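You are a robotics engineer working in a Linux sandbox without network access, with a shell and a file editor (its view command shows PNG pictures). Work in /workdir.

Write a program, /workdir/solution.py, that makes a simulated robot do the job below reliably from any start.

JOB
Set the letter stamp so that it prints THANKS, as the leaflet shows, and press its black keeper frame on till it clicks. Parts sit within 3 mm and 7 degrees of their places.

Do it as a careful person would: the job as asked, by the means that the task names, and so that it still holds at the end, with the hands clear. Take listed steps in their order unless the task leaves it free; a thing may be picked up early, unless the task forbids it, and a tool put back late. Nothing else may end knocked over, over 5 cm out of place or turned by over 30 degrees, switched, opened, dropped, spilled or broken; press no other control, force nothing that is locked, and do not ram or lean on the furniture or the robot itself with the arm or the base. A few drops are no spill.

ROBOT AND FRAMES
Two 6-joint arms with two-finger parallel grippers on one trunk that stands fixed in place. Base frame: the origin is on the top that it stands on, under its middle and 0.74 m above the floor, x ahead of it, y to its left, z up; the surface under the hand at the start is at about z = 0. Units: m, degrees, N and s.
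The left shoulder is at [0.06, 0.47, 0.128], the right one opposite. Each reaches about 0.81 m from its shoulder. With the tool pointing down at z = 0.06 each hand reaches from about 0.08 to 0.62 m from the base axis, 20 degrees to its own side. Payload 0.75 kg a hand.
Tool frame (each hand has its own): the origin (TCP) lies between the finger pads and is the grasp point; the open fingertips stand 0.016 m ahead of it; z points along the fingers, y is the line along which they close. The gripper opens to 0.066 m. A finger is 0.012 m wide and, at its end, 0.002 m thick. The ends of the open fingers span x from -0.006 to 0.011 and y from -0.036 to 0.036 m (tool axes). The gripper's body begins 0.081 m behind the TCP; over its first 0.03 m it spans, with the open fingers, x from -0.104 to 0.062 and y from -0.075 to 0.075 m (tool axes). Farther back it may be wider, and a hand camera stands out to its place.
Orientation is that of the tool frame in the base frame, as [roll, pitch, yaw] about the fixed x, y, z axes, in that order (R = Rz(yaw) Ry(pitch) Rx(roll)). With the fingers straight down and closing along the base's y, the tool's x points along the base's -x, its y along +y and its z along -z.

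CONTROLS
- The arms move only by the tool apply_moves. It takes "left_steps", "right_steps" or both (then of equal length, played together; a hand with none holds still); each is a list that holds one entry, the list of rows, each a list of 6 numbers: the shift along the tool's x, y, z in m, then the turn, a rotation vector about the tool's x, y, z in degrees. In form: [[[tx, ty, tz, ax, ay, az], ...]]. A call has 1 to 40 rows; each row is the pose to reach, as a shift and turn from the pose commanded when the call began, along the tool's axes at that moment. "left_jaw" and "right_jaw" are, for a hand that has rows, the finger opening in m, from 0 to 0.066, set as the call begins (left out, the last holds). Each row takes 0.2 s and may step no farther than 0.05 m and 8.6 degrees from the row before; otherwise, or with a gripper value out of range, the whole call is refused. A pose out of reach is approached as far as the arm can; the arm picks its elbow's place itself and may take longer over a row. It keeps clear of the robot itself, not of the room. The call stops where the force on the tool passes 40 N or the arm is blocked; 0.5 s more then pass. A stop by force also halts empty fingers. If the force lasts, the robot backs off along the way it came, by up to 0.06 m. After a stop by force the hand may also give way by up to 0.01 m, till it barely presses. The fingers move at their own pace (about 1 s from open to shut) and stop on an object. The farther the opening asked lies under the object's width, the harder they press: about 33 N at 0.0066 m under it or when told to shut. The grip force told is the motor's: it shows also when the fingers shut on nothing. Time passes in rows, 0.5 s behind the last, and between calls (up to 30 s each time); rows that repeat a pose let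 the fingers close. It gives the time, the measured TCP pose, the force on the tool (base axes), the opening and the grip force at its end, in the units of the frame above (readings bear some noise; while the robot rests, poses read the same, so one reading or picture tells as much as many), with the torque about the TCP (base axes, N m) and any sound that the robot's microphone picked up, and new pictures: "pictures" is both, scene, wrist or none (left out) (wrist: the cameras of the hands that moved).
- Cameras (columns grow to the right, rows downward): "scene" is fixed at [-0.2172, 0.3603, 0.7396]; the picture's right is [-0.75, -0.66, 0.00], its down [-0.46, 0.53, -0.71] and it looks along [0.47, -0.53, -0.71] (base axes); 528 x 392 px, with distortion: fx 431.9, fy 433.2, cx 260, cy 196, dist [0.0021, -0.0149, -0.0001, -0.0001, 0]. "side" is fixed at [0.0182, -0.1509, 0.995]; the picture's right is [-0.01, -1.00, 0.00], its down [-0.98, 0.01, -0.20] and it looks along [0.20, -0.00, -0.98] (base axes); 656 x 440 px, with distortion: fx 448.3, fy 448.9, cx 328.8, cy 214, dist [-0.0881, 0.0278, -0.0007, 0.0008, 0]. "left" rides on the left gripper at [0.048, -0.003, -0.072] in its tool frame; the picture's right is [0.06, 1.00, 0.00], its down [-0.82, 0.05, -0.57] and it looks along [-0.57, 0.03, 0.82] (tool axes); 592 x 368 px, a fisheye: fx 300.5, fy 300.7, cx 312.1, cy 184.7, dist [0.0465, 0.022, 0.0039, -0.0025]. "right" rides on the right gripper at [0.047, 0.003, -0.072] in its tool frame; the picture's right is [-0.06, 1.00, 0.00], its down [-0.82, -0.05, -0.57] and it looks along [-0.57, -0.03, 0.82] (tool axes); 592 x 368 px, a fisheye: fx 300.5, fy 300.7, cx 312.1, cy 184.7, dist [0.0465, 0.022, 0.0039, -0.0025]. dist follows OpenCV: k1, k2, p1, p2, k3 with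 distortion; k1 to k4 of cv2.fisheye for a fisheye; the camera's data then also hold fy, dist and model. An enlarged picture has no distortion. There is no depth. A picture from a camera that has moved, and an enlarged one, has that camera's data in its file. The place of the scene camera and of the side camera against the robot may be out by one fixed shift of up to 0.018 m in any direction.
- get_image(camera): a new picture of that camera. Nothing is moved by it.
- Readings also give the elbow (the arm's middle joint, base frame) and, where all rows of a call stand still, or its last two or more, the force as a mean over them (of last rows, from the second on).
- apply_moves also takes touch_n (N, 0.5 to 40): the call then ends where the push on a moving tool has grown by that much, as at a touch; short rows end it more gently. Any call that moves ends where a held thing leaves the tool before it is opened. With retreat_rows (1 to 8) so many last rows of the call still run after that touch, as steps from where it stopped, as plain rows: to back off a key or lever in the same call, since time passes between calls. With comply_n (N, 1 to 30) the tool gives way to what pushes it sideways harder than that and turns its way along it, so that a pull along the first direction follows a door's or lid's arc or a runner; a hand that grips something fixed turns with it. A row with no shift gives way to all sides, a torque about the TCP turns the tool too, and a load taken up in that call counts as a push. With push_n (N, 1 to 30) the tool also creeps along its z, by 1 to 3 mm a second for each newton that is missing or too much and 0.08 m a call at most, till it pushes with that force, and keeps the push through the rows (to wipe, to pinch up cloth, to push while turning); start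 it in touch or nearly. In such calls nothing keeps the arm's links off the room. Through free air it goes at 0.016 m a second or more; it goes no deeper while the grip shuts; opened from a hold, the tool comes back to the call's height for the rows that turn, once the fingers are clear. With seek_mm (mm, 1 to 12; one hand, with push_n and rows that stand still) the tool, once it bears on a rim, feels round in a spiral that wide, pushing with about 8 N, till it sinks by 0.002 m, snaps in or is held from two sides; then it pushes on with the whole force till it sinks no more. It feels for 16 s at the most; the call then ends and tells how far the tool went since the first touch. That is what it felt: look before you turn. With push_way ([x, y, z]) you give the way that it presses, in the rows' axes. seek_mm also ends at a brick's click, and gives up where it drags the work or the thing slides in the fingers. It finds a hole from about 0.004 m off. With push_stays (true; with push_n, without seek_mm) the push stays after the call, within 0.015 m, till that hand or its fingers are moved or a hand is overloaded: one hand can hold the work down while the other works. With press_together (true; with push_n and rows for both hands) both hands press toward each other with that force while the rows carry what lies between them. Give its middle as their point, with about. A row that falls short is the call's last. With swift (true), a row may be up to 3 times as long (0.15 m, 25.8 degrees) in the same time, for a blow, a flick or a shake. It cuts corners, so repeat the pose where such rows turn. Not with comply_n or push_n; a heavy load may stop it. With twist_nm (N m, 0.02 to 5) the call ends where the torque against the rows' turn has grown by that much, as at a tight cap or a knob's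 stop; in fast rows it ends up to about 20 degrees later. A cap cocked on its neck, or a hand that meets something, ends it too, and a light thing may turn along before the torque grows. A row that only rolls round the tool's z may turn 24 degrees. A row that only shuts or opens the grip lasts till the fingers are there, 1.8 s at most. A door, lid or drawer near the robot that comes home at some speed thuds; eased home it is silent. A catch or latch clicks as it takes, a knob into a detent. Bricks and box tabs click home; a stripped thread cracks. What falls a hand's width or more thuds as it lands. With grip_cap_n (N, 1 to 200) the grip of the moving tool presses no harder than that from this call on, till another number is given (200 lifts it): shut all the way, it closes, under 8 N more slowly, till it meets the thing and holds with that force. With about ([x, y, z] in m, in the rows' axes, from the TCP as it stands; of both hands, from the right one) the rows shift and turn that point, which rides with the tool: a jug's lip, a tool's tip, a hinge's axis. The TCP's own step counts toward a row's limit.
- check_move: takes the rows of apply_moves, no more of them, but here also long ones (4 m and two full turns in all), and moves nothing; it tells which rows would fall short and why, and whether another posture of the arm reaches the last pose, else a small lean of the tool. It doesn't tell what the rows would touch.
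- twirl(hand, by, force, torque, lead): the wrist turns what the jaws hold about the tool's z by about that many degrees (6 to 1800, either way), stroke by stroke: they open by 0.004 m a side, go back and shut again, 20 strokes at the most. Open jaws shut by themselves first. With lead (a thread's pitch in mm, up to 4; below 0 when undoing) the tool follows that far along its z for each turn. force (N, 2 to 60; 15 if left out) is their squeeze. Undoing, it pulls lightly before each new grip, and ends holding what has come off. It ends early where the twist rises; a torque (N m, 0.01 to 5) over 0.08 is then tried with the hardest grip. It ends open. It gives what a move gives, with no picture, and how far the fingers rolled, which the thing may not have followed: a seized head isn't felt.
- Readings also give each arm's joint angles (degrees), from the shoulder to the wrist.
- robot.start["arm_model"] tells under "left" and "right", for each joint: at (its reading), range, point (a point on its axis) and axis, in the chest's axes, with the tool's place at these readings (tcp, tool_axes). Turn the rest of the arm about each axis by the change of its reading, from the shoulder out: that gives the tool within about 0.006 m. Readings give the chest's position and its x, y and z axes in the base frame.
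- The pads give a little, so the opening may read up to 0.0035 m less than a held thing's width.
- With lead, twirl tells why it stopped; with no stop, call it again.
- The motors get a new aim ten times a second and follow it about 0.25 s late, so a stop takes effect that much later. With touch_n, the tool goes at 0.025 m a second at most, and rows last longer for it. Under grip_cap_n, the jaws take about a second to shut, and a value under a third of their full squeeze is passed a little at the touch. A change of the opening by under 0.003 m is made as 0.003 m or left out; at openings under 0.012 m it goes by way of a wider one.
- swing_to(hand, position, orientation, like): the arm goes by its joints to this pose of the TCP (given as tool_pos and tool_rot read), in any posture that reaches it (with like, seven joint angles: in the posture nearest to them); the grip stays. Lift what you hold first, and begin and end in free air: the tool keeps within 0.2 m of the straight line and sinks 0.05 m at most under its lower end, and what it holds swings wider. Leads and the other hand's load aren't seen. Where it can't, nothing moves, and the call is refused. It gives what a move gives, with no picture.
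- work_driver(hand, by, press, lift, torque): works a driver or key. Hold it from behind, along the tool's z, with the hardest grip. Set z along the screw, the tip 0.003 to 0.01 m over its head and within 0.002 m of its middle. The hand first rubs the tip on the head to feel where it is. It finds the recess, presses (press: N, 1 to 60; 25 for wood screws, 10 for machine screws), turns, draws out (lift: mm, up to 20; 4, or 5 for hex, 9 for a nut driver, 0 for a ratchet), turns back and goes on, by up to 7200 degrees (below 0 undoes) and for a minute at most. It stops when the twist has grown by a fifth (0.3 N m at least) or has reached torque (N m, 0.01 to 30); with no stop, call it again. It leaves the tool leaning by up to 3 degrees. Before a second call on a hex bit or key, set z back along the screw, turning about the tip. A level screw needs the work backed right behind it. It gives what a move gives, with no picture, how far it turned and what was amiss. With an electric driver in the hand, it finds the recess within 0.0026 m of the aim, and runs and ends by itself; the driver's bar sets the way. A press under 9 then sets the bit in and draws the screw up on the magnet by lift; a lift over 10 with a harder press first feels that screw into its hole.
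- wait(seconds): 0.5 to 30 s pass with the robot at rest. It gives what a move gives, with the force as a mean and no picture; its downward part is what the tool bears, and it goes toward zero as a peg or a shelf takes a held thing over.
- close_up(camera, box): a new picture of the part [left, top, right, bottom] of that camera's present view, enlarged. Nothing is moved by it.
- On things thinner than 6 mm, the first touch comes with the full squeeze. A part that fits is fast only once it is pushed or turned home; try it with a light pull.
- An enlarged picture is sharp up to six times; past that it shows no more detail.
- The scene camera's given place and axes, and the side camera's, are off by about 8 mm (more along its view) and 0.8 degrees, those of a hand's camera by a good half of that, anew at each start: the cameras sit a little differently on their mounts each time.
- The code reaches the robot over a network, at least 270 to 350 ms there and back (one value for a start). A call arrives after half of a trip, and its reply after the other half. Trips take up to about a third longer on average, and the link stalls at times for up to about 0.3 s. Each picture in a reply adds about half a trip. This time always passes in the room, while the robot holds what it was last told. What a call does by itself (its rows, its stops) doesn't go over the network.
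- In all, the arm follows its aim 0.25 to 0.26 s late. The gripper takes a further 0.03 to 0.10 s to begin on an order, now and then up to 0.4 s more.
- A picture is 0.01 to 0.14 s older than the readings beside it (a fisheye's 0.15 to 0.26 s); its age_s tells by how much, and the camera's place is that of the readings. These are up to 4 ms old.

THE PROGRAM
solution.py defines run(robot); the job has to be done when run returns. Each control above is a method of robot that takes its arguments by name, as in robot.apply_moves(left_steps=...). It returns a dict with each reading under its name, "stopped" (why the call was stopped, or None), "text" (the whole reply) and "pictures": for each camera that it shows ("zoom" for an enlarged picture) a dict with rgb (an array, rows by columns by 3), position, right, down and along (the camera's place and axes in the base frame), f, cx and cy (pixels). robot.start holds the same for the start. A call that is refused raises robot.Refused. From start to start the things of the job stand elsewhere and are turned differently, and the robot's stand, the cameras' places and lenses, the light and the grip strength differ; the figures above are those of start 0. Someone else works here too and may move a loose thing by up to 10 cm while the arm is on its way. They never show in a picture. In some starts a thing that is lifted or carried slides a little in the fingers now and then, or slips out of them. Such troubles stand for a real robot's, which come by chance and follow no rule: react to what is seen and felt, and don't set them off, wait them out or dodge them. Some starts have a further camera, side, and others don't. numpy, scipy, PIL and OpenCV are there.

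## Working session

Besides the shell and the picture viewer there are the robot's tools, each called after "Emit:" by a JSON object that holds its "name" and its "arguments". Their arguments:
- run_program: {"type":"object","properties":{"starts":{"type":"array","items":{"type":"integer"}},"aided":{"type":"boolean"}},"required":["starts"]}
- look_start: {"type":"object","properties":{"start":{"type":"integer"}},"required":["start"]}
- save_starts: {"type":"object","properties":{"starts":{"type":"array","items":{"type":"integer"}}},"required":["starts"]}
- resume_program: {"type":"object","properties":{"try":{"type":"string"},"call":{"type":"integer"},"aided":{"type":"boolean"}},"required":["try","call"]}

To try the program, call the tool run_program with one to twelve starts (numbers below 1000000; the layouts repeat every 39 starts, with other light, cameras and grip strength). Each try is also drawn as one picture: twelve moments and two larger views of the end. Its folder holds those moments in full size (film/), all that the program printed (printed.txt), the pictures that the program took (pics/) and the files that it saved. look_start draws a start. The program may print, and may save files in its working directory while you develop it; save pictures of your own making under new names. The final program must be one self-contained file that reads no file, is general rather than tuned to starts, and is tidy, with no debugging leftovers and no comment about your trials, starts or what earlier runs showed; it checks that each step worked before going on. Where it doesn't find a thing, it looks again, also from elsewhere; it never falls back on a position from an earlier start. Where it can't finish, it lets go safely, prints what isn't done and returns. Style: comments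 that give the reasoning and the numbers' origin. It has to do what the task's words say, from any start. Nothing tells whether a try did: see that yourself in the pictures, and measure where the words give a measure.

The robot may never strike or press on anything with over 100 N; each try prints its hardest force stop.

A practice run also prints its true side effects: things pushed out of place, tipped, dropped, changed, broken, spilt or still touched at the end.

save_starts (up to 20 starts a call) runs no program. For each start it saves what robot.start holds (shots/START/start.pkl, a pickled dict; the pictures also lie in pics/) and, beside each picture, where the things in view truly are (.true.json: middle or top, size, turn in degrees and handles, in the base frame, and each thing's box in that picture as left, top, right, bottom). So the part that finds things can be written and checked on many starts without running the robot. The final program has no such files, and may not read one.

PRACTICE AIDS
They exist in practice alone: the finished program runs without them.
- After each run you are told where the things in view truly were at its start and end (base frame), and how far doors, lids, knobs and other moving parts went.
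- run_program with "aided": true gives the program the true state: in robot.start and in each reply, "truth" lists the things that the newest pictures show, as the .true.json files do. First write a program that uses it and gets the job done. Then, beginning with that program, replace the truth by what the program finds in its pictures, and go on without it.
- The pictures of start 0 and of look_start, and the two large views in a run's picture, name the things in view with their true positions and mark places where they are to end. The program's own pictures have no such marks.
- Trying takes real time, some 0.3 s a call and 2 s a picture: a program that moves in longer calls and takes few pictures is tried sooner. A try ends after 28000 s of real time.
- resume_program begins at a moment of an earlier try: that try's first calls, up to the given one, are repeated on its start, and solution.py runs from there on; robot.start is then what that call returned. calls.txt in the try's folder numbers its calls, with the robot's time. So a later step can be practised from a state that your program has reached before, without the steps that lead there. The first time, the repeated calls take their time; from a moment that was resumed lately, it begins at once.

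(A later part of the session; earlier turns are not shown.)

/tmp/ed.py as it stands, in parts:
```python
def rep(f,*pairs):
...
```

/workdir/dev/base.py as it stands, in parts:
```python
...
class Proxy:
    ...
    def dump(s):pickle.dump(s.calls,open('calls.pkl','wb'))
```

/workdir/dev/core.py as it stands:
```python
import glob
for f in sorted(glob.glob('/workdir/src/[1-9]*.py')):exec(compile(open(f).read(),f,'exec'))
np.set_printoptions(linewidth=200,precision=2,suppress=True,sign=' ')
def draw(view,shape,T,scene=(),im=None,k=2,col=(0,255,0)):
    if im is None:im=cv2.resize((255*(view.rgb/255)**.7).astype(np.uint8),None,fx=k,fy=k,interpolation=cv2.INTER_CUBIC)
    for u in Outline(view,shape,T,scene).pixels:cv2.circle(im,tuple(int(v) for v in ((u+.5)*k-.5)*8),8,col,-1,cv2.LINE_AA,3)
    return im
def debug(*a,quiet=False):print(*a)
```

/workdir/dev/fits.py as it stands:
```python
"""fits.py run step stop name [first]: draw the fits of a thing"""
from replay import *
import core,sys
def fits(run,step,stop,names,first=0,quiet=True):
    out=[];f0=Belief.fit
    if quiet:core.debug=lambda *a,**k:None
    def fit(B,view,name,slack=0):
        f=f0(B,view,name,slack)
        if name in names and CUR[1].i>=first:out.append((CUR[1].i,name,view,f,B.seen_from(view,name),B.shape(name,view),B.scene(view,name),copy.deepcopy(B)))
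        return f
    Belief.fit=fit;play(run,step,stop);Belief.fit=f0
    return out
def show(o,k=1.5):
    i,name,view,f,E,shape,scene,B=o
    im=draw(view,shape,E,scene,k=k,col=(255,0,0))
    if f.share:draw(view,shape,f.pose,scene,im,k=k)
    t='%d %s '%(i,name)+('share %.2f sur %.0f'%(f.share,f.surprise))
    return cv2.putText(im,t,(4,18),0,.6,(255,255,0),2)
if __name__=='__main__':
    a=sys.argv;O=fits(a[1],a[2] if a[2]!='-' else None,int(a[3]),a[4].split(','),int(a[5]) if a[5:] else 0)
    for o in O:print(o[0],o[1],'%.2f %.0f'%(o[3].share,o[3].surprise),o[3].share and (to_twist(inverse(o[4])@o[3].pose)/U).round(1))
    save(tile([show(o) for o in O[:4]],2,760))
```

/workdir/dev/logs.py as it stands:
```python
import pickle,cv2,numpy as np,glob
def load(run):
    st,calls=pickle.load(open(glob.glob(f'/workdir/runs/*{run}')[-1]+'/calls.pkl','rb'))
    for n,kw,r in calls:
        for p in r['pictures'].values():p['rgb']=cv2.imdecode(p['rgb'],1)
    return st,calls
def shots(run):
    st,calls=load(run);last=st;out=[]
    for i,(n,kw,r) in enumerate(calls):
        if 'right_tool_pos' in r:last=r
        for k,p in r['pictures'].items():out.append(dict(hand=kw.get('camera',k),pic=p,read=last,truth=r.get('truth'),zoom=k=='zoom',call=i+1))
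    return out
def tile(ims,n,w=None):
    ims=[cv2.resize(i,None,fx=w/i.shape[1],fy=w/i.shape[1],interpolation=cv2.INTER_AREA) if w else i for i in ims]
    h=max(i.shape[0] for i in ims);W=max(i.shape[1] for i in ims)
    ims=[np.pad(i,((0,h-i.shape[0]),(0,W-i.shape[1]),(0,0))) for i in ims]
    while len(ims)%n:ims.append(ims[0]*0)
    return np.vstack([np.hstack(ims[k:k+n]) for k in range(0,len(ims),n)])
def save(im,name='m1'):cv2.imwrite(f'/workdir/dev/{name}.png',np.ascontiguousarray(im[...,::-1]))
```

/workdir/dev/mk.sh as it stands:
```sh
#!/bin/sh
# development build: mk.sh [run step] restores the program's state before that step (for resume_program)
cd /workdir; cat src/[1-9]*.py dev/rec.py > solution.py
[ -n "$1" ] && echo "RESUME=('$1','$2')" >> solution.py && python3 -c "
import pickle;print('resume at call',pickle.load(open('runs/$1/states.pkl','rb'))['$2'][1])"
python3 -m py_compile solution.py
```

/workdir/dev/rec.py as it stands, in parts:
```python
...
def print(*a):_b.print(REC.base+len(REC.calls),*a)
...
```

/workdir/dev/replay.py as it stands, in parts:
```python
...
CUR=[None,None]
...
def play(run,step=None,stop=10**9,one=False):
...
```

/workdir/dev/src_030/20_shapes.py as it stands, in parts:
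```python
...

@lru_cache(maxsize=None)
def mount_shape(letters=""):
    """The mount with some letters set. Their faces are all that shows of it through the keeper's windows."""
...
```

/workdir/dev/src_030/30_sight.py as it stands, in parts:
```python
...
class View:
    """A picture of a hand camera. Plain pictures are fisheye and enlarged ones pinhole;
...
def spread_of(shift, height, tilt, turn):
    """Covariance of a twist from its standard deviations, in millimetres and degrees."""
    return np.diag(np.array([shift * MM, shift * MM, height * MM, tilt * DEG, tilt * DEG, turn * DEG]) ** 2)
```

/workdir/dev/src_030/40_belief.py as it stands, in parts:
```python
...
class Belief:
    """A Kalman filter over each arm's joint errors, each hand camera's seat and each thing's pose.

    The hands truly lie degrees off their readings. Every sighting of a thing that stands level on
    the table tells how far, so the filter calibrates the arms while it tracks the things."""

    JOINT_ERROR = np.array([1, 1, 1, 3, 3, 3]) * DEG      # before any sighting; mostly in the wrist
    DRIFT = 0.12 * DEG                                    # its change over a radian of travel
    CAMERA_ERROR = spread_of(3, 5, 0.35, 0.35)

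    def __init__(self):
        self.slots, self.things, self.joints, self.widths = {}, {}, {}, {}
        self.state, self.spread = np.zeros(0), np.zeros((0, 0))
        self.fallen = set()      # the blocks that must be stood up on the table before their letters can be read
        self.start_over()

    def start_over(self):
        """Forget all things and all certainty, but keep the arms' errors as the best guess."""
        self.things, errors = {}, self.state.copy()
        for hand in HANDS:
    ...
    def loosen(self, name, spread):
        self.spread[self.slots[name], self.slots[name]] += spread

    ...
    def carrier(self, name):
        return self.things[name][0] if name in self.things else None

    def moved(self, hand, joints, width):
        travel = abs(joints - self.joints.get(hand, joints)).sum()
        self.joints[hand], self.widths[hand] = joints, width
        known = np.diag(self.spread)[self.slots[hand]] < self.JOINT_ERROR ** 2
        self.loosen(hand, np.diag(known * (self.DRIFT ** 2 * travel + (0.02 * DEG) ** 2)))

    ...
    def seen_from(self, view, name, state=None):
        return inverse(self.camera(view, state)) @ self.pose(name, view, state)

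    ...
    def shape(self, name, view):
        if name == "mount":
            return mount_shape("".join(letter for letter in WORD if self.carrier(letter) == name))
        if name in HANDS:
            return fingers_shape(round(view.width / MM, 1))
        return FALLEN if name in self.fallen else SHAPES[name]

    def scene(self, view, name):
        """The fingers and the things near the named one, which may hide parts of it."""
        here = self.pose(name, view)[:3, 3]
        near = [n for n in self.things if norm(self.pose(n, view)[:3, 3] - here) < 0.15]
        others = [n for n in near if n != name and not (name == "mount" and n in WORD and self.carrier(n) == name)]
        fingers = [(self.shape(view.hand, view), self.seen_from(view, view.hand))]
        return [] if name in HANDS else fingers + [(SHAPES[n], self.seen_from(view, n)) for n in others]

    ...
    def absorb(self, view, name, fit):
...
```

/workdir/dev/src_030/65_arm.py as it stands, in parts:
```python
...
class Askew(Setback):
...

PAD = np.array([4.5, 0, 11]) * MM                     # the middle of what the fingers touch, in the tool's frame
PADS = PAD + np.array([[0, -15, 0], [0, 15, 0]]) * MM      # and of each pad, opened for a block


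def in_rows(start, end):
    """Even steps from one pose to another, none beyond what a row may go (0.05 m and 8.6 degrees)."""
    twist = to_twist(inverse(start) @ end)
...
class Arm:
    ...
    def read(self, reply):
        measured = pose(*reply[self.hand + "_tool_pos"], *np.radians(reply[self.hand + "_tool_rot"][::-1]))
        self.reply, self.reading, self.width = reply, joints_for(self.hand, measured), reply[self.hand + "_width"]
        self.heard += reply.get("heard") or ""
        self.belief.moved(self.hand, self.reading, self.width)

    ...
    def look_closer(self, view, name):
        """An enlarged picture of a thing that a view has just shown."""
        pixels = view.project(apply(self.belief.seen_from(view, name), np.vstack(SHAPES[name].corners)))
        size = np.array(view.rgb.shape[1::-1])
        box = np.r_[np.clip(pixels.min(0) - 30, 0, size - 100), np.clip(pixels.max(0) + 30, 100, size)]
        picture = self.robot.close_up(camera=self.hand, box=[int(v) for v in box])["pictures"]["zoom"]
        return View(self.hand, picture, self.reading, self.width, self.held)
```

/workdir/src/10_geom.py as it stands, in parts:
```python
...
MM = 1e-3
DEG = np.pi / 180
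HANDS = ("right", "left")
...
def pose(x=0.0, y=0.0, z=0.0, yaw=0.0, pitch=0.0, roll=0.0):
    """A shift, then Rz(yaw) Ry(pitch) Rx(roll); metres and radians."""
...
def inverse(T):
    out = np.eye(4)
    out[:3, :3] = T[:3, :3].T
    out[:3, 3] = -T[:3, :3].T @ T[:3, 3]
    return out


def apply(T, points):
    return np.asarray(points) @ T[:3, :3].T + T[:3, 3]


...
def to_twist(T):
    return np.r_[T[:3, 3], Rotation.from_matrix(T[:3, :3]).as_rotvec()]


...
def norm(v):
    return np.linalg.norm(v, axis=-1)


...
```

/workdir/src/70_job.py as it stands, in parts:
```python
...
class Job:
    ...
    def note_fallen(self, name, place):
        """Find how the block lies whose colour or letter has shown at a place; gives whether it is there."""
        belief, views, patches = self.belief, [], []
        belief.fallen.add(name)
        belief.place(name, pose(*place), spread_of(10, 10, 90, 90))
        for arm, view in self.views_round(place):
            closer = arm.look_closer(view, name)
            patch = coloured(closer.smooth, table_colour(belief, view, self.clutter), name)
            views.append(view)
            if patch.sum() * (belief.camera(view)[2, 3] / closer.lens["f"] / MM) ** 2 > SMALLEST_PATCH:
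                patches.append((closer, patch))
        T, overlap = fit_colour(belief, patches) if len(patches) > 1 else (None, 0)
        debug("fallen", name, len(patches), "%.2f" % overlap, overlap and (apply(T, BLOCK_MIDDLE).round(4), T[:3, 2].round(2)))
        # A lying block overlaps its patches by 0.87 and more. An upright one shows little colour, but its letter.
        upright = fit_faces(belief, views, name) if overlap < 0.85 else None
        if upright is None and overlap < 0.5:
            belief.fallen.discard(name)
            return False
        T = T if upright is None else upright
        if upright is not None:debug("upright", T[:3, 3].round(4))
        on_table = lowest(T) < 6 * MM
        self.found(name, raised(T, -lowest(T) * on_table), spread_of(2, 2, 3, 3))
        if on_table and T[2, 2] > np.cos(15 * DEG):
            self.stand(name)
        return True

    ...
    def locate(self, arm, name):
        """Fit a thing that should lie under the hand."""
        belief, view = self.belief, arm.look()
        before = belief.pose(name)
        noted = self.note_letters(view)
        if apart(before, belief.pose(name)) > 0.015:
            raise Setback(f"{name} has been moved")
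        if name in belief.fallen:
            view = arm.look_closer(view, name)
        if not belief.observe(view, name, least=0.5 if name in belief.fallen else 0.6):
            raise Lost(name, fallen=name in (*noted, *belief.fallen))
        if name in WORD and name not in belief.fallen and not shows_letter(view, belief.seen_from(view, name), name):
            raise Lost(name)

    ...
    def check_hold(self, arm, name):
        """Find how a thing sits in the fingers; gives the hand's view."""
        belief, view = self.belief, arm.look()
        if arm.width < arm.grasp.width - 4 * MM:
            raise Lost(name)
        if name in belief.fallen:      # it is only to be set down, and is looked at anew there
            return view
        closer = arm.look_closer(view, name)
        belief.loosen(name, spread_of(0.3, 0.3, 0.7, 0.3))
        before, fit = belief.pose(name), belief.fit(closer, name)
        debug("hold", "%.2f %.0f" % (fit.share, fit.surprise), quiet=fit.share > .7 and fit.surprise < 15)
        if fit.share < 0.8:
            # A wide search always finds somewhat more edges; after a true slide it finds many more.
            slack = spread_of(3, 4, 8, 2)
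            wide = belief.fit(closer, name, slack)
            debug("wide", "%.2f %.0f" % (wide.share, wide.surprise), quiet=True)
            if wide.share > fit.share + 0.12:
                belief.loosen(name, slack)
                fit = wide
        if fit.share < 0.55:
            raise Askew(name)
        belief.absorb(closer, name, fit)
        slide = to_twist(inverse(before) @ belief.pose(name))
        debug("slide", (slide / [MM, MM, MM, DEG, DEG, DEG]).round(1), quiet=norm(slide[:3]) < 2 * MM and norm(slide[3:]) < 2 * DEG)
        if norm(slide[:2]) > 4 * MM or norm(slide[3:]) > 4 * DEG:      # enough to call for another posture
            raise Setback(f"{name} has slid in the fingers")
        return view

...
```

```bash
cd /workdir; awk '$1>=106 && $1<=196' runs/031_start177/log.txt | cut -c1-90; cd dev; python3 - <<'E'
from fits import *
O=fits('031_start177','N',132,['N','mount'],114)
for o in O:print(o[0],o[1],'%.2f %.0f'%(o[3].share,o[3].surprise),o[3].share and (to_twist(inverse(o[4])@o[3].pose)/U).round(1))
N=[o for o in O if o[1]=='N'];M=[o for o in O if o[1]=='mount']
save(tile([show(N[-1]),show(M[-1],k=2.4)[:888,250:1250]],2,680))
E
```

```text
106 after True [ 0.   0.1 -0.4 -0.1 -0.7  0. ]
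106 N right 2.7 
117 hold 0.64 3
117 wide 0.58 0
117 slide [-0.5  0.4 -0.5  0.7  4.2 -0.1]
118 N right 0.4 
121 hold 0.72 0
121 wide 0.68 0
121 slide [-0.   0.   0.2 -0.2  0.4  0.1]
127 hold 0.73 1
127 wide 0.58 0
127 slide [ 0.2  0.1  0.2  0.2 -0.   0.1]
127 miss 2.0 [ 0.9 -1.8 11.5 -0.2 -0.  -0.1]
130 hold 0.71 0
130 wide 0.63 0
130 slide [ 0.1  0.   0.1 -0.   0.1  0. ]
130 miss 0.4 [-0.4  0.1 11.5 -0.   0.3  0. ]
131 entered [-1.2 -1.5 11.5 -0.5  0.6 -0.1]
132 nudged [-1.4 -1.9 11.3 -0.7  0.7 -0.1]
135 N right 1.4 
138 hold 0.75 1
138 wide 0.76 0
138 slide [0.  0.1 0.2 0.1 0.3 0. ]
142 hold 0.74 0
142 wide 0.81 1
142 slide [ 0.   0.  -0.   0.1 -0.1  0.1]
142 miss 0.8 [-0.4  0.6 11.8 -0.1  0.1 -0.1]
143 entered [-1.6 -2.  11.4 -0.8  0.4  0.2]
144 nudged [-1.9 -2.3 11.3 -0.9  0.5  0.3]
147 N right 1.4 
150 hold 0.79 0
150 wide 0.77 0
150 slide [-0.   0.   0.1  0.1  0.2  0. ]
156 hold 0.70 0
156 wide 0.55 0
156 slide [ 0.   0.   0.  -0.   0.1  0. ]
156 miss 1.3 [-0.8 -0.9 11.9 -0.1 -0.1 -0.4]
162 hold 0.69 0
162 wide 0.80 1
162 slide [-0.   0.  -0.   0.1  0.   0. ]
162 miss 1.4 [-0.5 -1.1 12.4 -0.1  0.1 -0.4]
168 hold 0.73 0
168 wide 0.59 1
168 slide [-0.   0.  -0.   0.1 -0.   0. ]
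168 miss 0.9 [-0.5 -0.7 11.9 -0.2 -0.  -0.2]
169 entered [-0.7 -1.6 11.3 -0.6  0.2 -0. ]
170 nudged [-0.9 -1.7 11.2 -0.7  0.3 -0.1]
173 N right 1.4 
176 hold 0.79 0
176 wide 0.79 0
176 slide [0.1 0.1 0.1 0.  0.2 0. ]
180 hold 0.71 0
180 wide 0.79 1
180 slide [ 0.   0.  -0.   0.1  0.  -0. ]
180 miss 1.1 [-1.1 -0.1 11.9 -0.2  0.2 -0.3]
183 hold 0.65 0
183 wide 0.83 1
183 slide [-1.1 -0.4 -2.8  0.2 -4.8 -0. ]
184 N right 0.8 
187 hold 0.80 0
187 slide [ 0.  -0.   0.1 -0.   0.2 -0. ]
192 hold 0.79 0
192 wide 0.60 2
192 slide [-0.1  0.   0.   0.   0.1 -0. ]
192 miss 0.8 [-0.8  0.  12.1 -0.3  0.  -0.3]
193 entered [-0.4 -0.2  5.1 -0.4  0.1 -0.2]
194 down [-0.  -0.2  0.2 -0.4  0.1 -0. ]
N: N has slid in the fingers
117 N 0.64 3 [-0.5  0.3 -0.5  0.7  4.2 -0.1]
117 N 0.58 0 [-0.7  0.4 -0.7  0.9  4.1 -0.3]
121 N 0.72 0 [-0.   0.   0.2 -0.2  0.4  0.1]
121 N 0.68 0 [-1.4 -0.1 -1.2  0.2 -0.3 -0.5]
121 mount 0.92 4 [-4.3 -0.9  1.2 -0.1  0.5 -0.1]
127 N 0.73 1 [ 0.2  0.1  0.2  0.2 -0.   0.1]
127 N 0.58 0 [-1.  -0.2 -2.   0.4 -1.6 -0.2]
127 mount 0.83 12 [-0.3 -0.9  0.1 -0.2  0.2  0.3]
130 N 0.71 0 [ 0.1  0.   0.1 -0.   0.1  0. ]
130 N 0.63 0 [-0.9 -0.3 -1.6  0.1 -1.1 -0.1]
130 mount 0.82 1 [ 0.   0.1  0.  -0.   0.1  0. ]
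```

View /workdir/dev/m1.png

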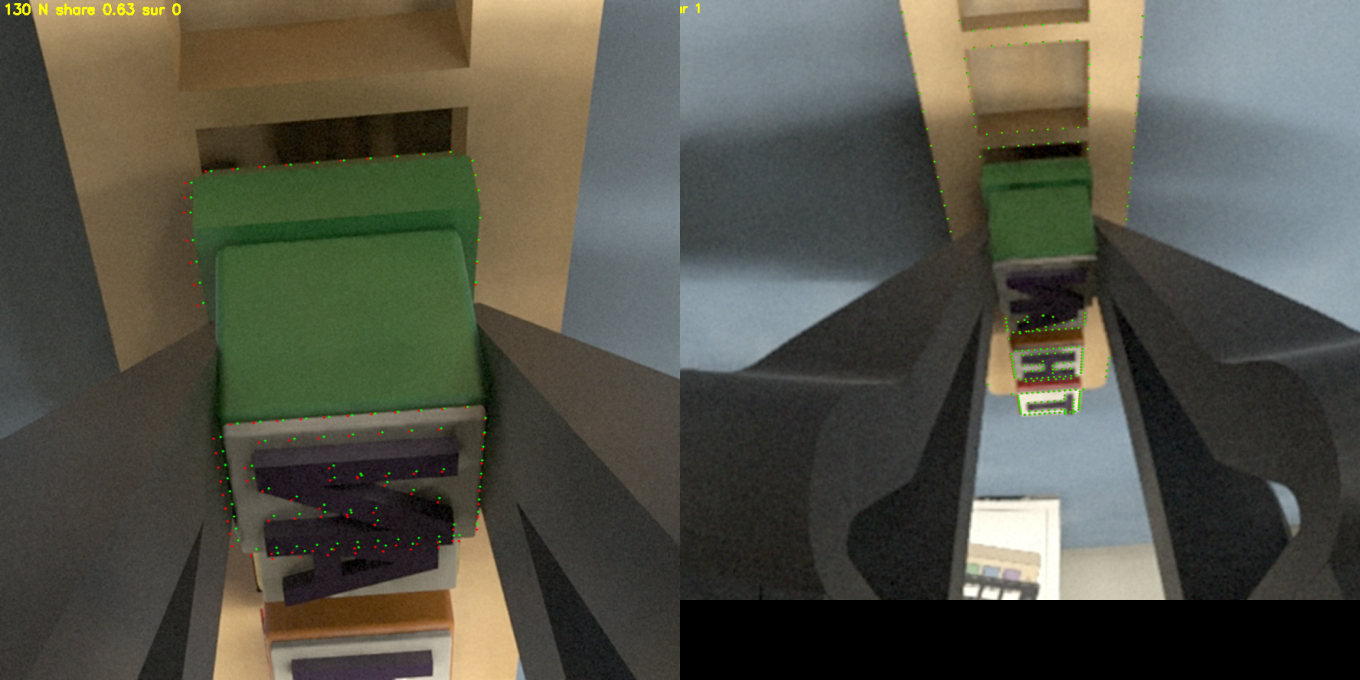

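```bash
cd /workdir/dev; cat > holds.py <<'E'
from replay import *
import core,sys,os
core.debug=lambda *a,**k:None
core.print=lambda *a,**k:None
for run in sys.argv[1:]:
    out=[];f0=Belief.fit;pu=Job.pick_up;cnt=[0]
    def pick(J,*a):cnt[0]+=1;pu(J,*a)
    def fit(B,view,name,slack=0):
        f=f0(B,view,name,slack)
        if np.isscalar(slack) and B.carrier(name) in HANDS and view.lens.get('model')!='fisheye':
            out.append(dict(run=run,call=CUR[1].i,pick=cnt[0],name=name,B=copy.deepcopy(B.__dict__),share=f.share,view=(view.hand,dict(view.lens),view.joints,view.width,view.held)))
        return f
    Belief.fit=fit;Job.pick_up=pick;play(run);Belief.fit=f0;Job.pick_up=pu
    pickle.dump(out,open(f'/tmp/holds_{run}.pkl','wb'))
E
export OMP_NUM_THREADS=1 OPENBLAS_NUM_THREADS=1
time (ls ../runs | grep -E '^03[01]' | xargs -P2 -n1 python3 holds.py 2>&1 | tail -5); ls /tmp/holds_* | wc -l
```

```text
22
real	4m58.344s
user	9m6.793s
sys	0m13.080s
```

```bash
cd /workdir/dev; cat > holds2.py <<'E'
from core import *
import pickle,glob,sys,time
U=np.array([MM,MM,MM,DEG,DEG,DEG])
def items(k=None):
    for i,f in enumerate(sorted(glob.glob('/tmp/holds_*.pkl'))):
        if k is not None and i%2!=k:continue
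        for o in pickle.load(open(f,'rb')):
            B=Belief();B.__dict__.update(o['B']);yield o,B,View(*o['view'])
def play_of(B,name,shift=4,turn=8):
    T=inverse(B.pose(name))@B.pose(B.carrier(name))@pose(*PAD)
    R=T[:3,:3];A=np.block([[R,np.cross(T[:3,3],R.T).T],[np.zeros((3,3)),R]])
    return A@np.diag(np.array([shift*MM,0,shift*MM,0,turn*DEG,0])**2)@A.T
if __name__=='__main__':
    R=[]
    for o,B,v in items(int(sys.argv[1])):
        n=o['name'];E=B.seen_from(v,n);fs=[B.fit(v,n),B.fit(v,n,spread_of(3,4,8,2)),B.fit(v,n,play_of(B,n)),B.fit(v,n,play_of(B,n,2,3))]
        R.append((o['run'],o['call'],o['pick'],n,[f.share for f in fs],[to_twist(inverse(E)@f.pose)/U if f.share else np.full(6,np.nan) for f in fs]))
    pickle.dump(R,open(f'/tmp/hr{sys.argv[1]}.pkl','wb'))
E
export OMP_NUM_THREADS=1 OPENBLAS_NUM_THREADS=1
time (python3 holds2.py 0 & python3 holds2.py 1; wait)
python3 - <<'E'
import pickle,numpy as np
np.set_printoptions(linewidth=200,precision=2,suppress=True)
R=pickle.load(open('/tmp/hr0.pkl','rb'))+pickle.load(open('/tmp/hr1.pkl','rb'))
for L in list('THANKS')+['keeper']:
    S=np.array([r[4] for r in R if r[3]==L]);print(L,len(S),'mean',S.mean(0),'p5',np.percentile(S,5,axis=0),'best p5,50',np.percentile(S.max(1),[5,50]))
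for r in R:
    s=np.array(r[4]);k=s.argmax();d=r[5][k]-r[5][0]
    if s.max()>s[0]+.03 and (np.linalg.norm(d[:3])>1 or np.linalg.norm(d[3:])>2):print(r[0][4:],r[1],r[3],s,d.round(1))
E
```

```text
T 53 mean [0.94 0.91 0.94 0.94] p5 [0.82 0.76 0.84 0.82] best p5,50 [0.89 0.96]
H 50 mean [0.9  0.89 0.9  0.9 ] p5 [0.75 0.75 0.77 0.76] best p5,50 [0.78 0.92]
A 60 mean [0.92 0.89 0.92 0.91] p5 [0.81 0.77 0.82 0.81] best p5,50 [0.82 0.94]
N 65 mean [0.84 0.84 0.86 0.85] p5 [0.66 0.59 0.66 0.66] best p5,50 [0.74 0.9 ]
K 56 mean [0.89 0.87 0.89 0.89] p5 [0.73 0.67 0.7  0.71] best p5,50 [0.76 0.93]
S 51 mean [0.92 0.91 0.92 0.92] p5 [0.83 0.79 0.84 0.82] best p5,50 [0.87 0.94]
keeper 94 mean [0.89 0.9  0.89 0.89] p5 [0.8  0.79 0.77 0.77] best p5,50 [0.8  0.91]
start156 217 keeper [0.83 0.87 0.86 0.86] [ 2.  -0.  -0.2  0.6  0.4 -0. ]
start168 57 T [0.88 0.93 0.95 0.95] [ 0.5  0.2 -1.6 -0.2  0.8 -0. ]
start168 60 T [0.85 0.94 0.86 0.88] [ 0.4  0.2 -1.2 -0.   0.5 -0. ]
start168 282 keeper [0.79 0.83 0.77 0.78] [-0.1 -0.1  0.2 -2.4 -0.1  0. ]
start172 113 A [0.9  0.95 0.96 0.88] [ 1.4 -0.   0.3 -0.1 -2.7  0. ]
start172 127 A [0.86 0.82 0.95 0.87] [ 1.5 -0.   0.5 -0.1 -2.7  0. ]
start172 133 A [0.89 0.95 0.94 0.89] [ 1.6 -0.   0.5 -0.1 -2.9  0.1]
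start174 40 T [0.82 0.95 0.82 0.83] [ 1.5  0.   0.1  0.1 -2.5 -0.3]
start174 44 T [0.83 0.95 0.85 0.95] [ 1.5  0.   0.3  0.  -2.8 -0.3]
start174 60 H [0.87 0.87 0.97 0.95] [-1.2 -0.  -0.  -0.   2.4 -0. ]
start174 66 H [0.94 0.97 0.99 0.96] [-1.3 -0.  -0.5 -0.   2.7 -0. ]
start159 146 S [0.9  0.77 0.95 0.9 ] [-0.  -0.1  0.5 -0.1  2.3  0.3]
start161 85 A [0.77 0.77 0.86 0.77] [-0.2  0.1 -1.3  0.5 -1.9 -0.4]
start161 190 keeper [0.31 0.76 0.73 0.73] [-2.1 -0.7  0.6 -1.3  7.4  0.7]
start165 174 keeper [0.84 0.91 0.91 0.91] [ 1.9 -0.  -0.3 -0.5  0.5 -0. ]
start169 40 T [0.75 0.81 0.95 0.78] [ 0.7 -0.  -0.3  0.  -3.   0.4]
start169 133 K [0.71 0.76 0.71 0.72] [ 0.1  1.6  0.3  3.2  0.3 -1.4]
start171 63 H [0.83 0.97 0.97 0.97] [-0.4  0.3 -1.3  0.4 -0.7 -0.9]
start171 105 N [0.78 0.89 0.89 0.96] [ 0.7  0.4 -5.5 -0.   1.4 -0.1]
start171 111 N [0.67 0.97 0.96 0.96] [ 0.8  0.4 -5.5  0.   1.3 -0.1]
start173 233 S [0.83 0.89 0.89 0.83] [ 0.7 -0.1  0.3  0.  -2.5 -0. ]
start175 114 N [0.79 0.91 0.92 0.91] [-0.1 -0.1 -1.6 -0.3 -0.8  0.1]
start177 117 N [0.64 0.58 0.79 0.78] [-1.6 -0.2 -1.7  0.1 -2.5 -0.1]
start177 121 N [0.72 0.68 0.69 0.75] [-0.9 -0.1 -0.6 -0.   0.6 -0.1]
start177 130 N [0.71 0.63 0.83 0.67] [-0.9 -0.3 -2.3  0.3 -4.5  0. ]
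start177 142 N [0.74 0.81 0.81 0.73] [-1.  -0.4 -2.5  0.2 -4.5 -0.1]
start177 156 N [0.7  0.55 0.85 0.71] [-1.  -0.3 -2.5  0.4 -4.4 -0. ]
start177 162 N [0.69 0.8  0.8  0.65] [-1.  -0.3 -2.5  0.4 -4.5 -0.1]
start177 168 N [0.73 0.59 0.83 0.72] [-1.  -0.4 -2.6  0.3 -4.5 -0. ]
start177 180 N [0.71 0.79 0.8  0.71] [-1.1 -0.4 -2.7  0.3 -4.6  0. ]
start177 183 N [0.65 0.83 0.83 0.62] [-1.1 -0.4 -2.7  0.2 -4.8 -0. ]
real	0m31.567s
user	0m57.187s
sys	0m0.430s
```

```bash
cd /workdir/dev; cat > holds3.py <<'E'
from holds2 import *
R=[]
for o,B,v in items(int(sys.argv[1])):
    n=o['name'];P=play_of(B,n);fs=[B.fit(v,n)]+[B.fit(v,n,P*s**2) for s in np.geomspace(.25,1.5,10)]+[B.fit(v,n,spread_of(3,4,8,2)*s**2) for s in (.3,.5,1)]
    R.append((o['run'],o['call'],o['pick'],n,np.array([f.share for f in fs]),[f.pose for f in fs],B.seen_from(v,n)))
pickle.dump(R,open(f'/tmp/hq{sys.argv[1]}.pkl','wb'))
E
export OMP_NUM_THREADS=1 OPENBLAS_NUM_THREADS=1
python3 holds3.py 0 & python3 holds3.py 1; wait
cat > holds4.py <<'E'
from holds2 import *
R=pickle.load(open('/tmp/hq0.pkl','rb'))+pickle.load(open('/tmp/hq1.pkl','rb'))
G={}
for r in R:G.setdefault((r[0],r[2]),[]).append(r)
def err(a,b,n):
    p=np.array([[-55,0,0],[55,0,0]] if n=='keeper' else [[-9,0,0],[9,0,0]])*MM
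    return norm((apply(inverse(a)@b,p)-p)[:,:2]).max()/MM
def choose(r,idx,m):
    s=r[4].copy();s[0]+=m;k=idx[np.argmax(s[idx])];return r[5][k]
for kind in('block','keeper'):
  for lab,idx,m in(('first',[0],0),('3dof x10',list(range(11)),.03),('3dof x5',[0,2,4,6,8,10],.03),('all',list(range(14)),.03),('all .06',list(range(14)),.06),('all 0',list(range(14)),0)):
    e=[];c=[]
    for g in G.values():
        if (g[0][3]=='keeper')!=(kind=='keeper') or len(g)<2:continue
        for a,b in zip(g,g[1:]):
            A,Bb=choose(a,idx,m),choose(b,idx,m)
            if A is not None and Bb is not None:c.append(err(A,Bb,a[3]))
        for a in g:
            A=choose(a,idx,m)
            if A is not None:e.append(err(A,choose(a,list(range(14)),0),a[3]))
    print(kind,'%-9s'%lab,len(c),'step >.5,>1:',(np.array(c)>.5).sum(),(np.array(c)>1).sum(),' vs best >.5,>1:',(np.array(e)>.5).sum(),(np.array(e)>1).sum())
for g in G.values():
    P=[choose(a,list(range(14)),.03) for a in g]
    if max([err(a,b,g[0][3]) for a,b in zip(P,P[1:])]+[0])>.9:
        print(g[0][0][4:],g[0][3],' | '.join('%d %.2f>%.2f %s'%(a[1],a[4][0],a[4].max(),(to_twist(inverse(P[0])@p)/U)[[0,1,2,4]].round(1)) for a,p in zip(g[:4],P)))
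E
python3 holds4.py
```

```text
block first     185 step >.5,>1: 7 1  vs best >.5,>1: 31 25
block 3dof x10  185 step >.5,>1: 16 9  vs best >.5,>1: 12 11
block 3dof x5   185 step >.5,>1: 17 9  vs best >.5,>1: 12 11
block all       185 step >.5,>1: 15 6  vs best >.5,>1: 8 8
block all .06   185 step >.5,>1: 15 8  vs best >.5,>1: 13 12
block all 0     185 step >.5,>1: 21 12  vs best >.5,>1: 0 0
keeper first     72 step >.5,>1: 4 3  vs best >.5,>1: 3 3
keeper 3dof x10  72 step >.5,>1: 5 3  vs best >.5,>1: 0 0
keeper 3dof x5   72 step >.5,>1: 6 4  vs best >.5,>1: 1 0
keeper all       72 step >.5,>1: 5 3  vs best >.5,>1: 0 0
keeper all .06   72 step >.5,>1: 4 2  vs best >.5,>1: 1 1
keeper all 0     72 step >.5,>1: 5 3  vs best >.5,>1: 0 0
start156 keeper 208 0.96>0.97 [ 0.  0.  0.  0.] | 214 0.90>0.90 [-0.1  0.   0.1  0.3] | 217 0.83>0.87 [ 2.3  0.  -0.1  1. ]
start172 A 90 0.86>0.88 [ 0.  0.  0.  0.] | 96 0.96>0.98 [-0.1  0.  -0.6 -0.1] | 100 0.98>0.98 [-0.1  0.1 -0.9 -0.3] | 108 0.93>0.93 [-0.1  0.1 -1.  -0.4]
start165 keeper 155 0.94>0.95 [ 0.  0.  0.  0.] | 161 0.88>0.88 [ 0.  -0.  -0.  -0.1] | 167 0.90>0.90 [ 0. -0.  0. -0.] | 171 0.91>0.91 [ 0. -0.  0. -0.]
start175 keeper 182 0.96>0.96 [ 0.  0.  0.  0.] | 188 0.96>0.96 [ 0.  -0.  -0.1 -0.1] | 194 0.96>0.96 [ 0.  -0.  -0.1 -0.1] | 200 0.93>0.93 [ 0.  -0.  -0.2 -0.1]
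start177 N 117 0.64>0.79 [ 0.  0.  0.  0.] | 121 0.72>0.86 [-0.  0. -0.  0.] | 127 0.73>0.73 [ 1.7  0.4  2.1  2.8] | 130 0.71>0.82 [ 0.8  0.1 -0.1 -1.5]
```

```bash
cd /workdir/dev; cat > holds5.py <<'E'
from holds2 import *
from logs import tile,save
R={(r[0],r[1]):r for r in pickle.load(open('/tmp/hq0.pkl','rb'))+pickle.load(open('/tmp/hq1.pkl','rb'))}
want=[('031_start172',113),('031_start174',40),('030_start156',217)];ims=[[],[]]
for run,call in want:
    o=[o for o in pickle.load(open(f'/tmp/holds_{run}.pkl','rb')) if o['call']==call][0]
    B=Belief();B.__dict__.update(o['B']);v=View(*o['view']);r=R[run,call];n=o['name']
    for row,k in zip(ims,(0,r[4].argmax())):
        im=draw(v,B.shape(n,v),r[5][k],B.scene(v,n),k=1,col=(0,255,0) if k else (255,0,0))
        row.append(cv2.putText(im[60:540,66:526].copy(),'%.2f'%r[4][k],(4,22),0,.8,(255,255,0),2))
save(tile(ims[0]+ims[1],3))
E
python3 holds5.py
```

```text
(no output)
```

View /workdir/dev/m1.png

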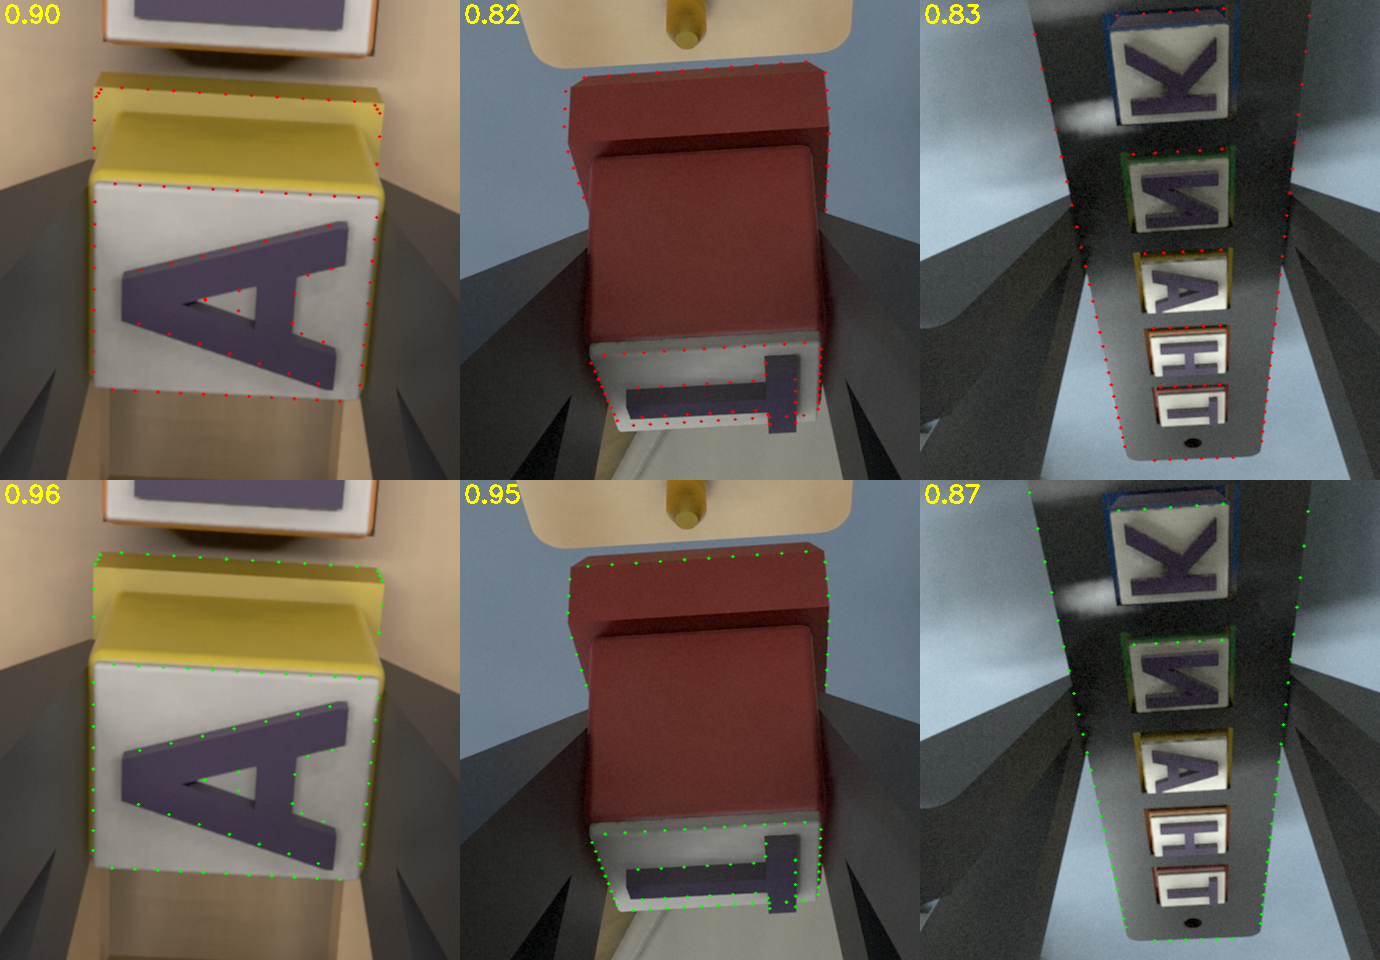

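```bash
cd /workdir; python3 - <<'E'
import sys;sys.path.insert(0,'dev')
from ed import rep
rep('70_job',('''        closer = arm.look_closer(view, name)
        belief.loosen(name, spread_of(0.3''','''        slide = to_twist('''),'''        before = belief.pose(name)
        if not belief.observe_held(arm.look_closer(view, name), name):
            raise Askew(name)
''')
s=open('src/40_belief.py').read()
s+='''
    def observe_held(self, view, name):
        """The same for a held thing, which may have slid. An edge is easily laid on its
        neighbour, so the thing is sought within ever wider bounds and the best fit is taken."""
        pads = inverse(self.pose(name)) @ self.pose(view.hand) @ pose(*PAD)
        turn = pads[:3, :3]
        to_thing = np.block([[turn, np.cross(pads[:3, 3], turn.T).T], [0 * turn, turn]])
        sliding = to_thing @ self.SLIDE @ to_thing.T
        self.loosen(name, spread_of(0.3, 0.3, 0.7, 0.3))
        fit, tries = self.fit(view, name), [sliding * size ** 2 for size in np.geomspace(0.2, 1.6, 14)]
        wide, slack = max(((self.fit(view, name, slack), slack) for slack in tries), key=lambda tried: tried[0].share)
        debug("hold", "%.2f %.0f > %.2f" % (fit.share, fit.surprise, wide.share), quiet=fit.share > .7 and wide.share < fit.share + .03)
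        # A wide search always finds a few more edges; for the keeper, even those of the letters in its windows.
        if wide.share > fit.share + (0.12 if name == "keeper" else 0.03):
            self.loosen(name, slack)
            fit = wide
        if fit.share >= 0.55:
            self.absorb(view, name, fit)
        return fit.share >= 0.55
'''
s=s.replace('''    CAMERA_ERROR = spread_of(3, 5, 0.35, 0.35)
''','''    CAMERA_ERROR = spread_of(3, 5, 0.35, 0.35)
    # How a thing slides between the pads, in the tool's axes: along them, and about the line that joins them.
    SLIDE = np.diag(np.array([4 * MM, 0.4 * MM, 4 * MM, 0.8 * DEG, 8 * DEG, 0.8 * DEG]) ** 2)
''')
open('src/40_belief.py','w').write(s)
rep('65_arm','''PAD = np.array([4.5, 0, 11]) * MM                     # the middle of what the fingers touch, in the tool's frame
PADS = PAD + np.array([[0, -15, 0], [0, 15, 0]]) * MM      # and of each pad, opened for a block


''','')
rep('20_shapes','''@lru_cache(maxsize=None)
def fingers_shape''','''PAD = np.array([4.5, 0, 11]) * MM                          # the middle of what the fingers touch, in the tool's frame
PADS = PAD + np.array([[0, -15, 0], [0, 15, 0]]) * MM      # and of each pad, opened for a block


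@lru_cache(maxsize=None)
def fingers_shape''')
E
sed -n '/def check_hold/,/return view$/p' src/70_job.py | head -3; grep -n "def check_hold" -A18 src/70_job.py
cd dev; cat > holds6.py <<'E'
from holds2 import *
import core
log=[];core.debug=lambda *a,**k:log.append(a[1])
def err(a,b,n):
    p=np.array([[-55,0,0],[55,0,0]] if n=='keeper' else [[-9,0,0],[9,0,0]])*MM
    return norm((apply(inverse(a)@b,p)-p)[:,:2]).max()/MM
key=None;G=[]
for o,B0,v in items(int(sys.argv[1])):
    n=o['name'];f=B0.fit(v,n)
    if key!=(o['run'],o['pick']):key=(o['run'],o['pick']);B=B0;G.append([])
    B.moved(v.hand,v.joints,v.width);ok=B.observe_held(v,n)
    G[-1].append((o['run'],n,o['call'],ok,log[-1],B.seen_from(v,n),f.pose))
steps=0
for g in G:
    n=g[0][1];e=[err(a[5],b[5],n) for a,b in zip(g,g[1:])];steps+=len(e)
    if max(e+[0])>.7 or not all(a[3] for a in g):print(g[0][0][4:],n,' | '.join('%d %s %s'%(a[2],a[4],(to_twist(inverse(g[0][5])@a[5])/U)[[0,2,4]].round(1)) for a in g[:5]))
print(steps,'steps; differ from old by >1mm:',sum(a[6] is not None and err(a[5],a[6],a[1])>1 for g in G for a in g))
E
export OMP_NUM_THREADS=1 OPENBLAS_NUM_THREADS=1
python3 holds6.py 0 & python3 holds6.py 1; wait
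```

```text
    def check_hold(self, arm, name):
        """Find how a thing sits in the fingers; gives the hand's view."""
        belief, view = self.belief, arm.look()
292:    def check_hold(self, arm, name):
293-        """Find how a thing sits in the fingers; gives the hand's view."""
294-        belief, view = self.belief, arm.look()
295-        if arm.width < arm.grasp.width - 4 * MM:
296-            raise Lost(name)
297-        if name in belief.fallen:      # it is only to be set down, and is looked at anew there
298-            return view
299-        before = belief.pose(name)
300-        if not belief.observe_held(arm.look_closer(view, name), name):
301-            raise Askew(name)
302-        slide = to_twist(inverse(before) @ belief.pose(name))
303-        debug("slide", (slide / [MM, MM, MM, DEG, DEG, DEG]).round(1), quiet=norm(slide[:3]) < 2 * MM and norm(slide[3:]) < 2 * DEG)
304-        if norm(slide[:2]) > 4 * MM or norm(slide[3:]) > 4 * DEG:      # enough to call for another posture
305-            raise Setback(f"{name} has slid in the fingers")
306-        return view
307-
308-    def hold_on(self, arm, name):
309-        """The tool's pose in the frame of the thing that it holds."""
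310-        return inverse(self.belief.pose(name)) @ arm.pose
start170 N 103 0.80 1 > 0.80 [ 0.  0.  0.] | 108 0.80 1 > 0.87 [-0.8 -0.2  1.5]
start172 S 206 0.96 0 > 0.96 [ 0.  0.  0.] | 212 0.81 1 > 0.93 [ 0.8  0.2 -1.2]
start174 T 40 0.82 2 > 0.83 [ 0.  0.  0.] | 44 0.83 0 > 0.95 [ 1.5  0.1 -2.4]
116 steps; differ from old by >1mm: 11
start161 keeper 174 0.92 2 > 0.91 [ 0.  0.  0.] | 180 0.86 0 > 0.88 [ 0.   0.   0.5] | 185 0.91 0 > 0.92 [ 0.   0.   0.5] | 190 0.42 14 > 0.83 [-2.7  0.7  7.7] | 194 0.58 5 > 0.88 [ 0.   0.4  9. ]
start165 keeper 155 0.94 0 > 0.95 [ 0.  0.  0.] | 161 0.88 0 > 0.88 [ 0.  -0.  -0.1] | 167 0.90 0 > 0.90 [ 0.  0. -0.] | 171 0.91 0 > 0.91 [ 0.  0. -0.] | 174 0.76 0 > 0.88 [ 1.8 -0.2  0.4]
start171 keeper 206 0.96 0 > 0.96 [ 0.  0.  0.] | 212 0.87 0 > 0.88 [-0.   0.  -0.1] | 217 0.86 0 > 0.85 [-0.1  0.1 -0.1] | 220 0.81 7 > 0.78 [ 0.7  0.1  0.2]
start175 N 108 0.92 0 > 0.92 [ 0.  0.  0.] | 114 0.77 19 > 0.91 [ 0.8 -2.9 -1.8] | 119 0.96 10 > 0.96 [ 0.  -3.1 -0.3]
start175 keeper 182 0.96 0 > 0.96 [ 0.  0.  0.] | 188 0.96 0 > 0.96 [ 0.1 -0.1 -0.1] | 194 0.96 0 > 0.96 [ 0.  -0.2 -0.2] | 200 0.93 0 > 0.93 [ 0.1 -0.2 -0.2] | 203 0.96 0 > 0.96 [ 0.1 -0.2 -0.2]
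141 steps; differ from old by >1mm: 15
```

```bash
cd /workdir; sh dev/mk.sh; python3 dev/final.py /tmp/final.py
```

```text
unused: ['_', 'run']
1824 lines; longest 144 ; over 130: 12
```

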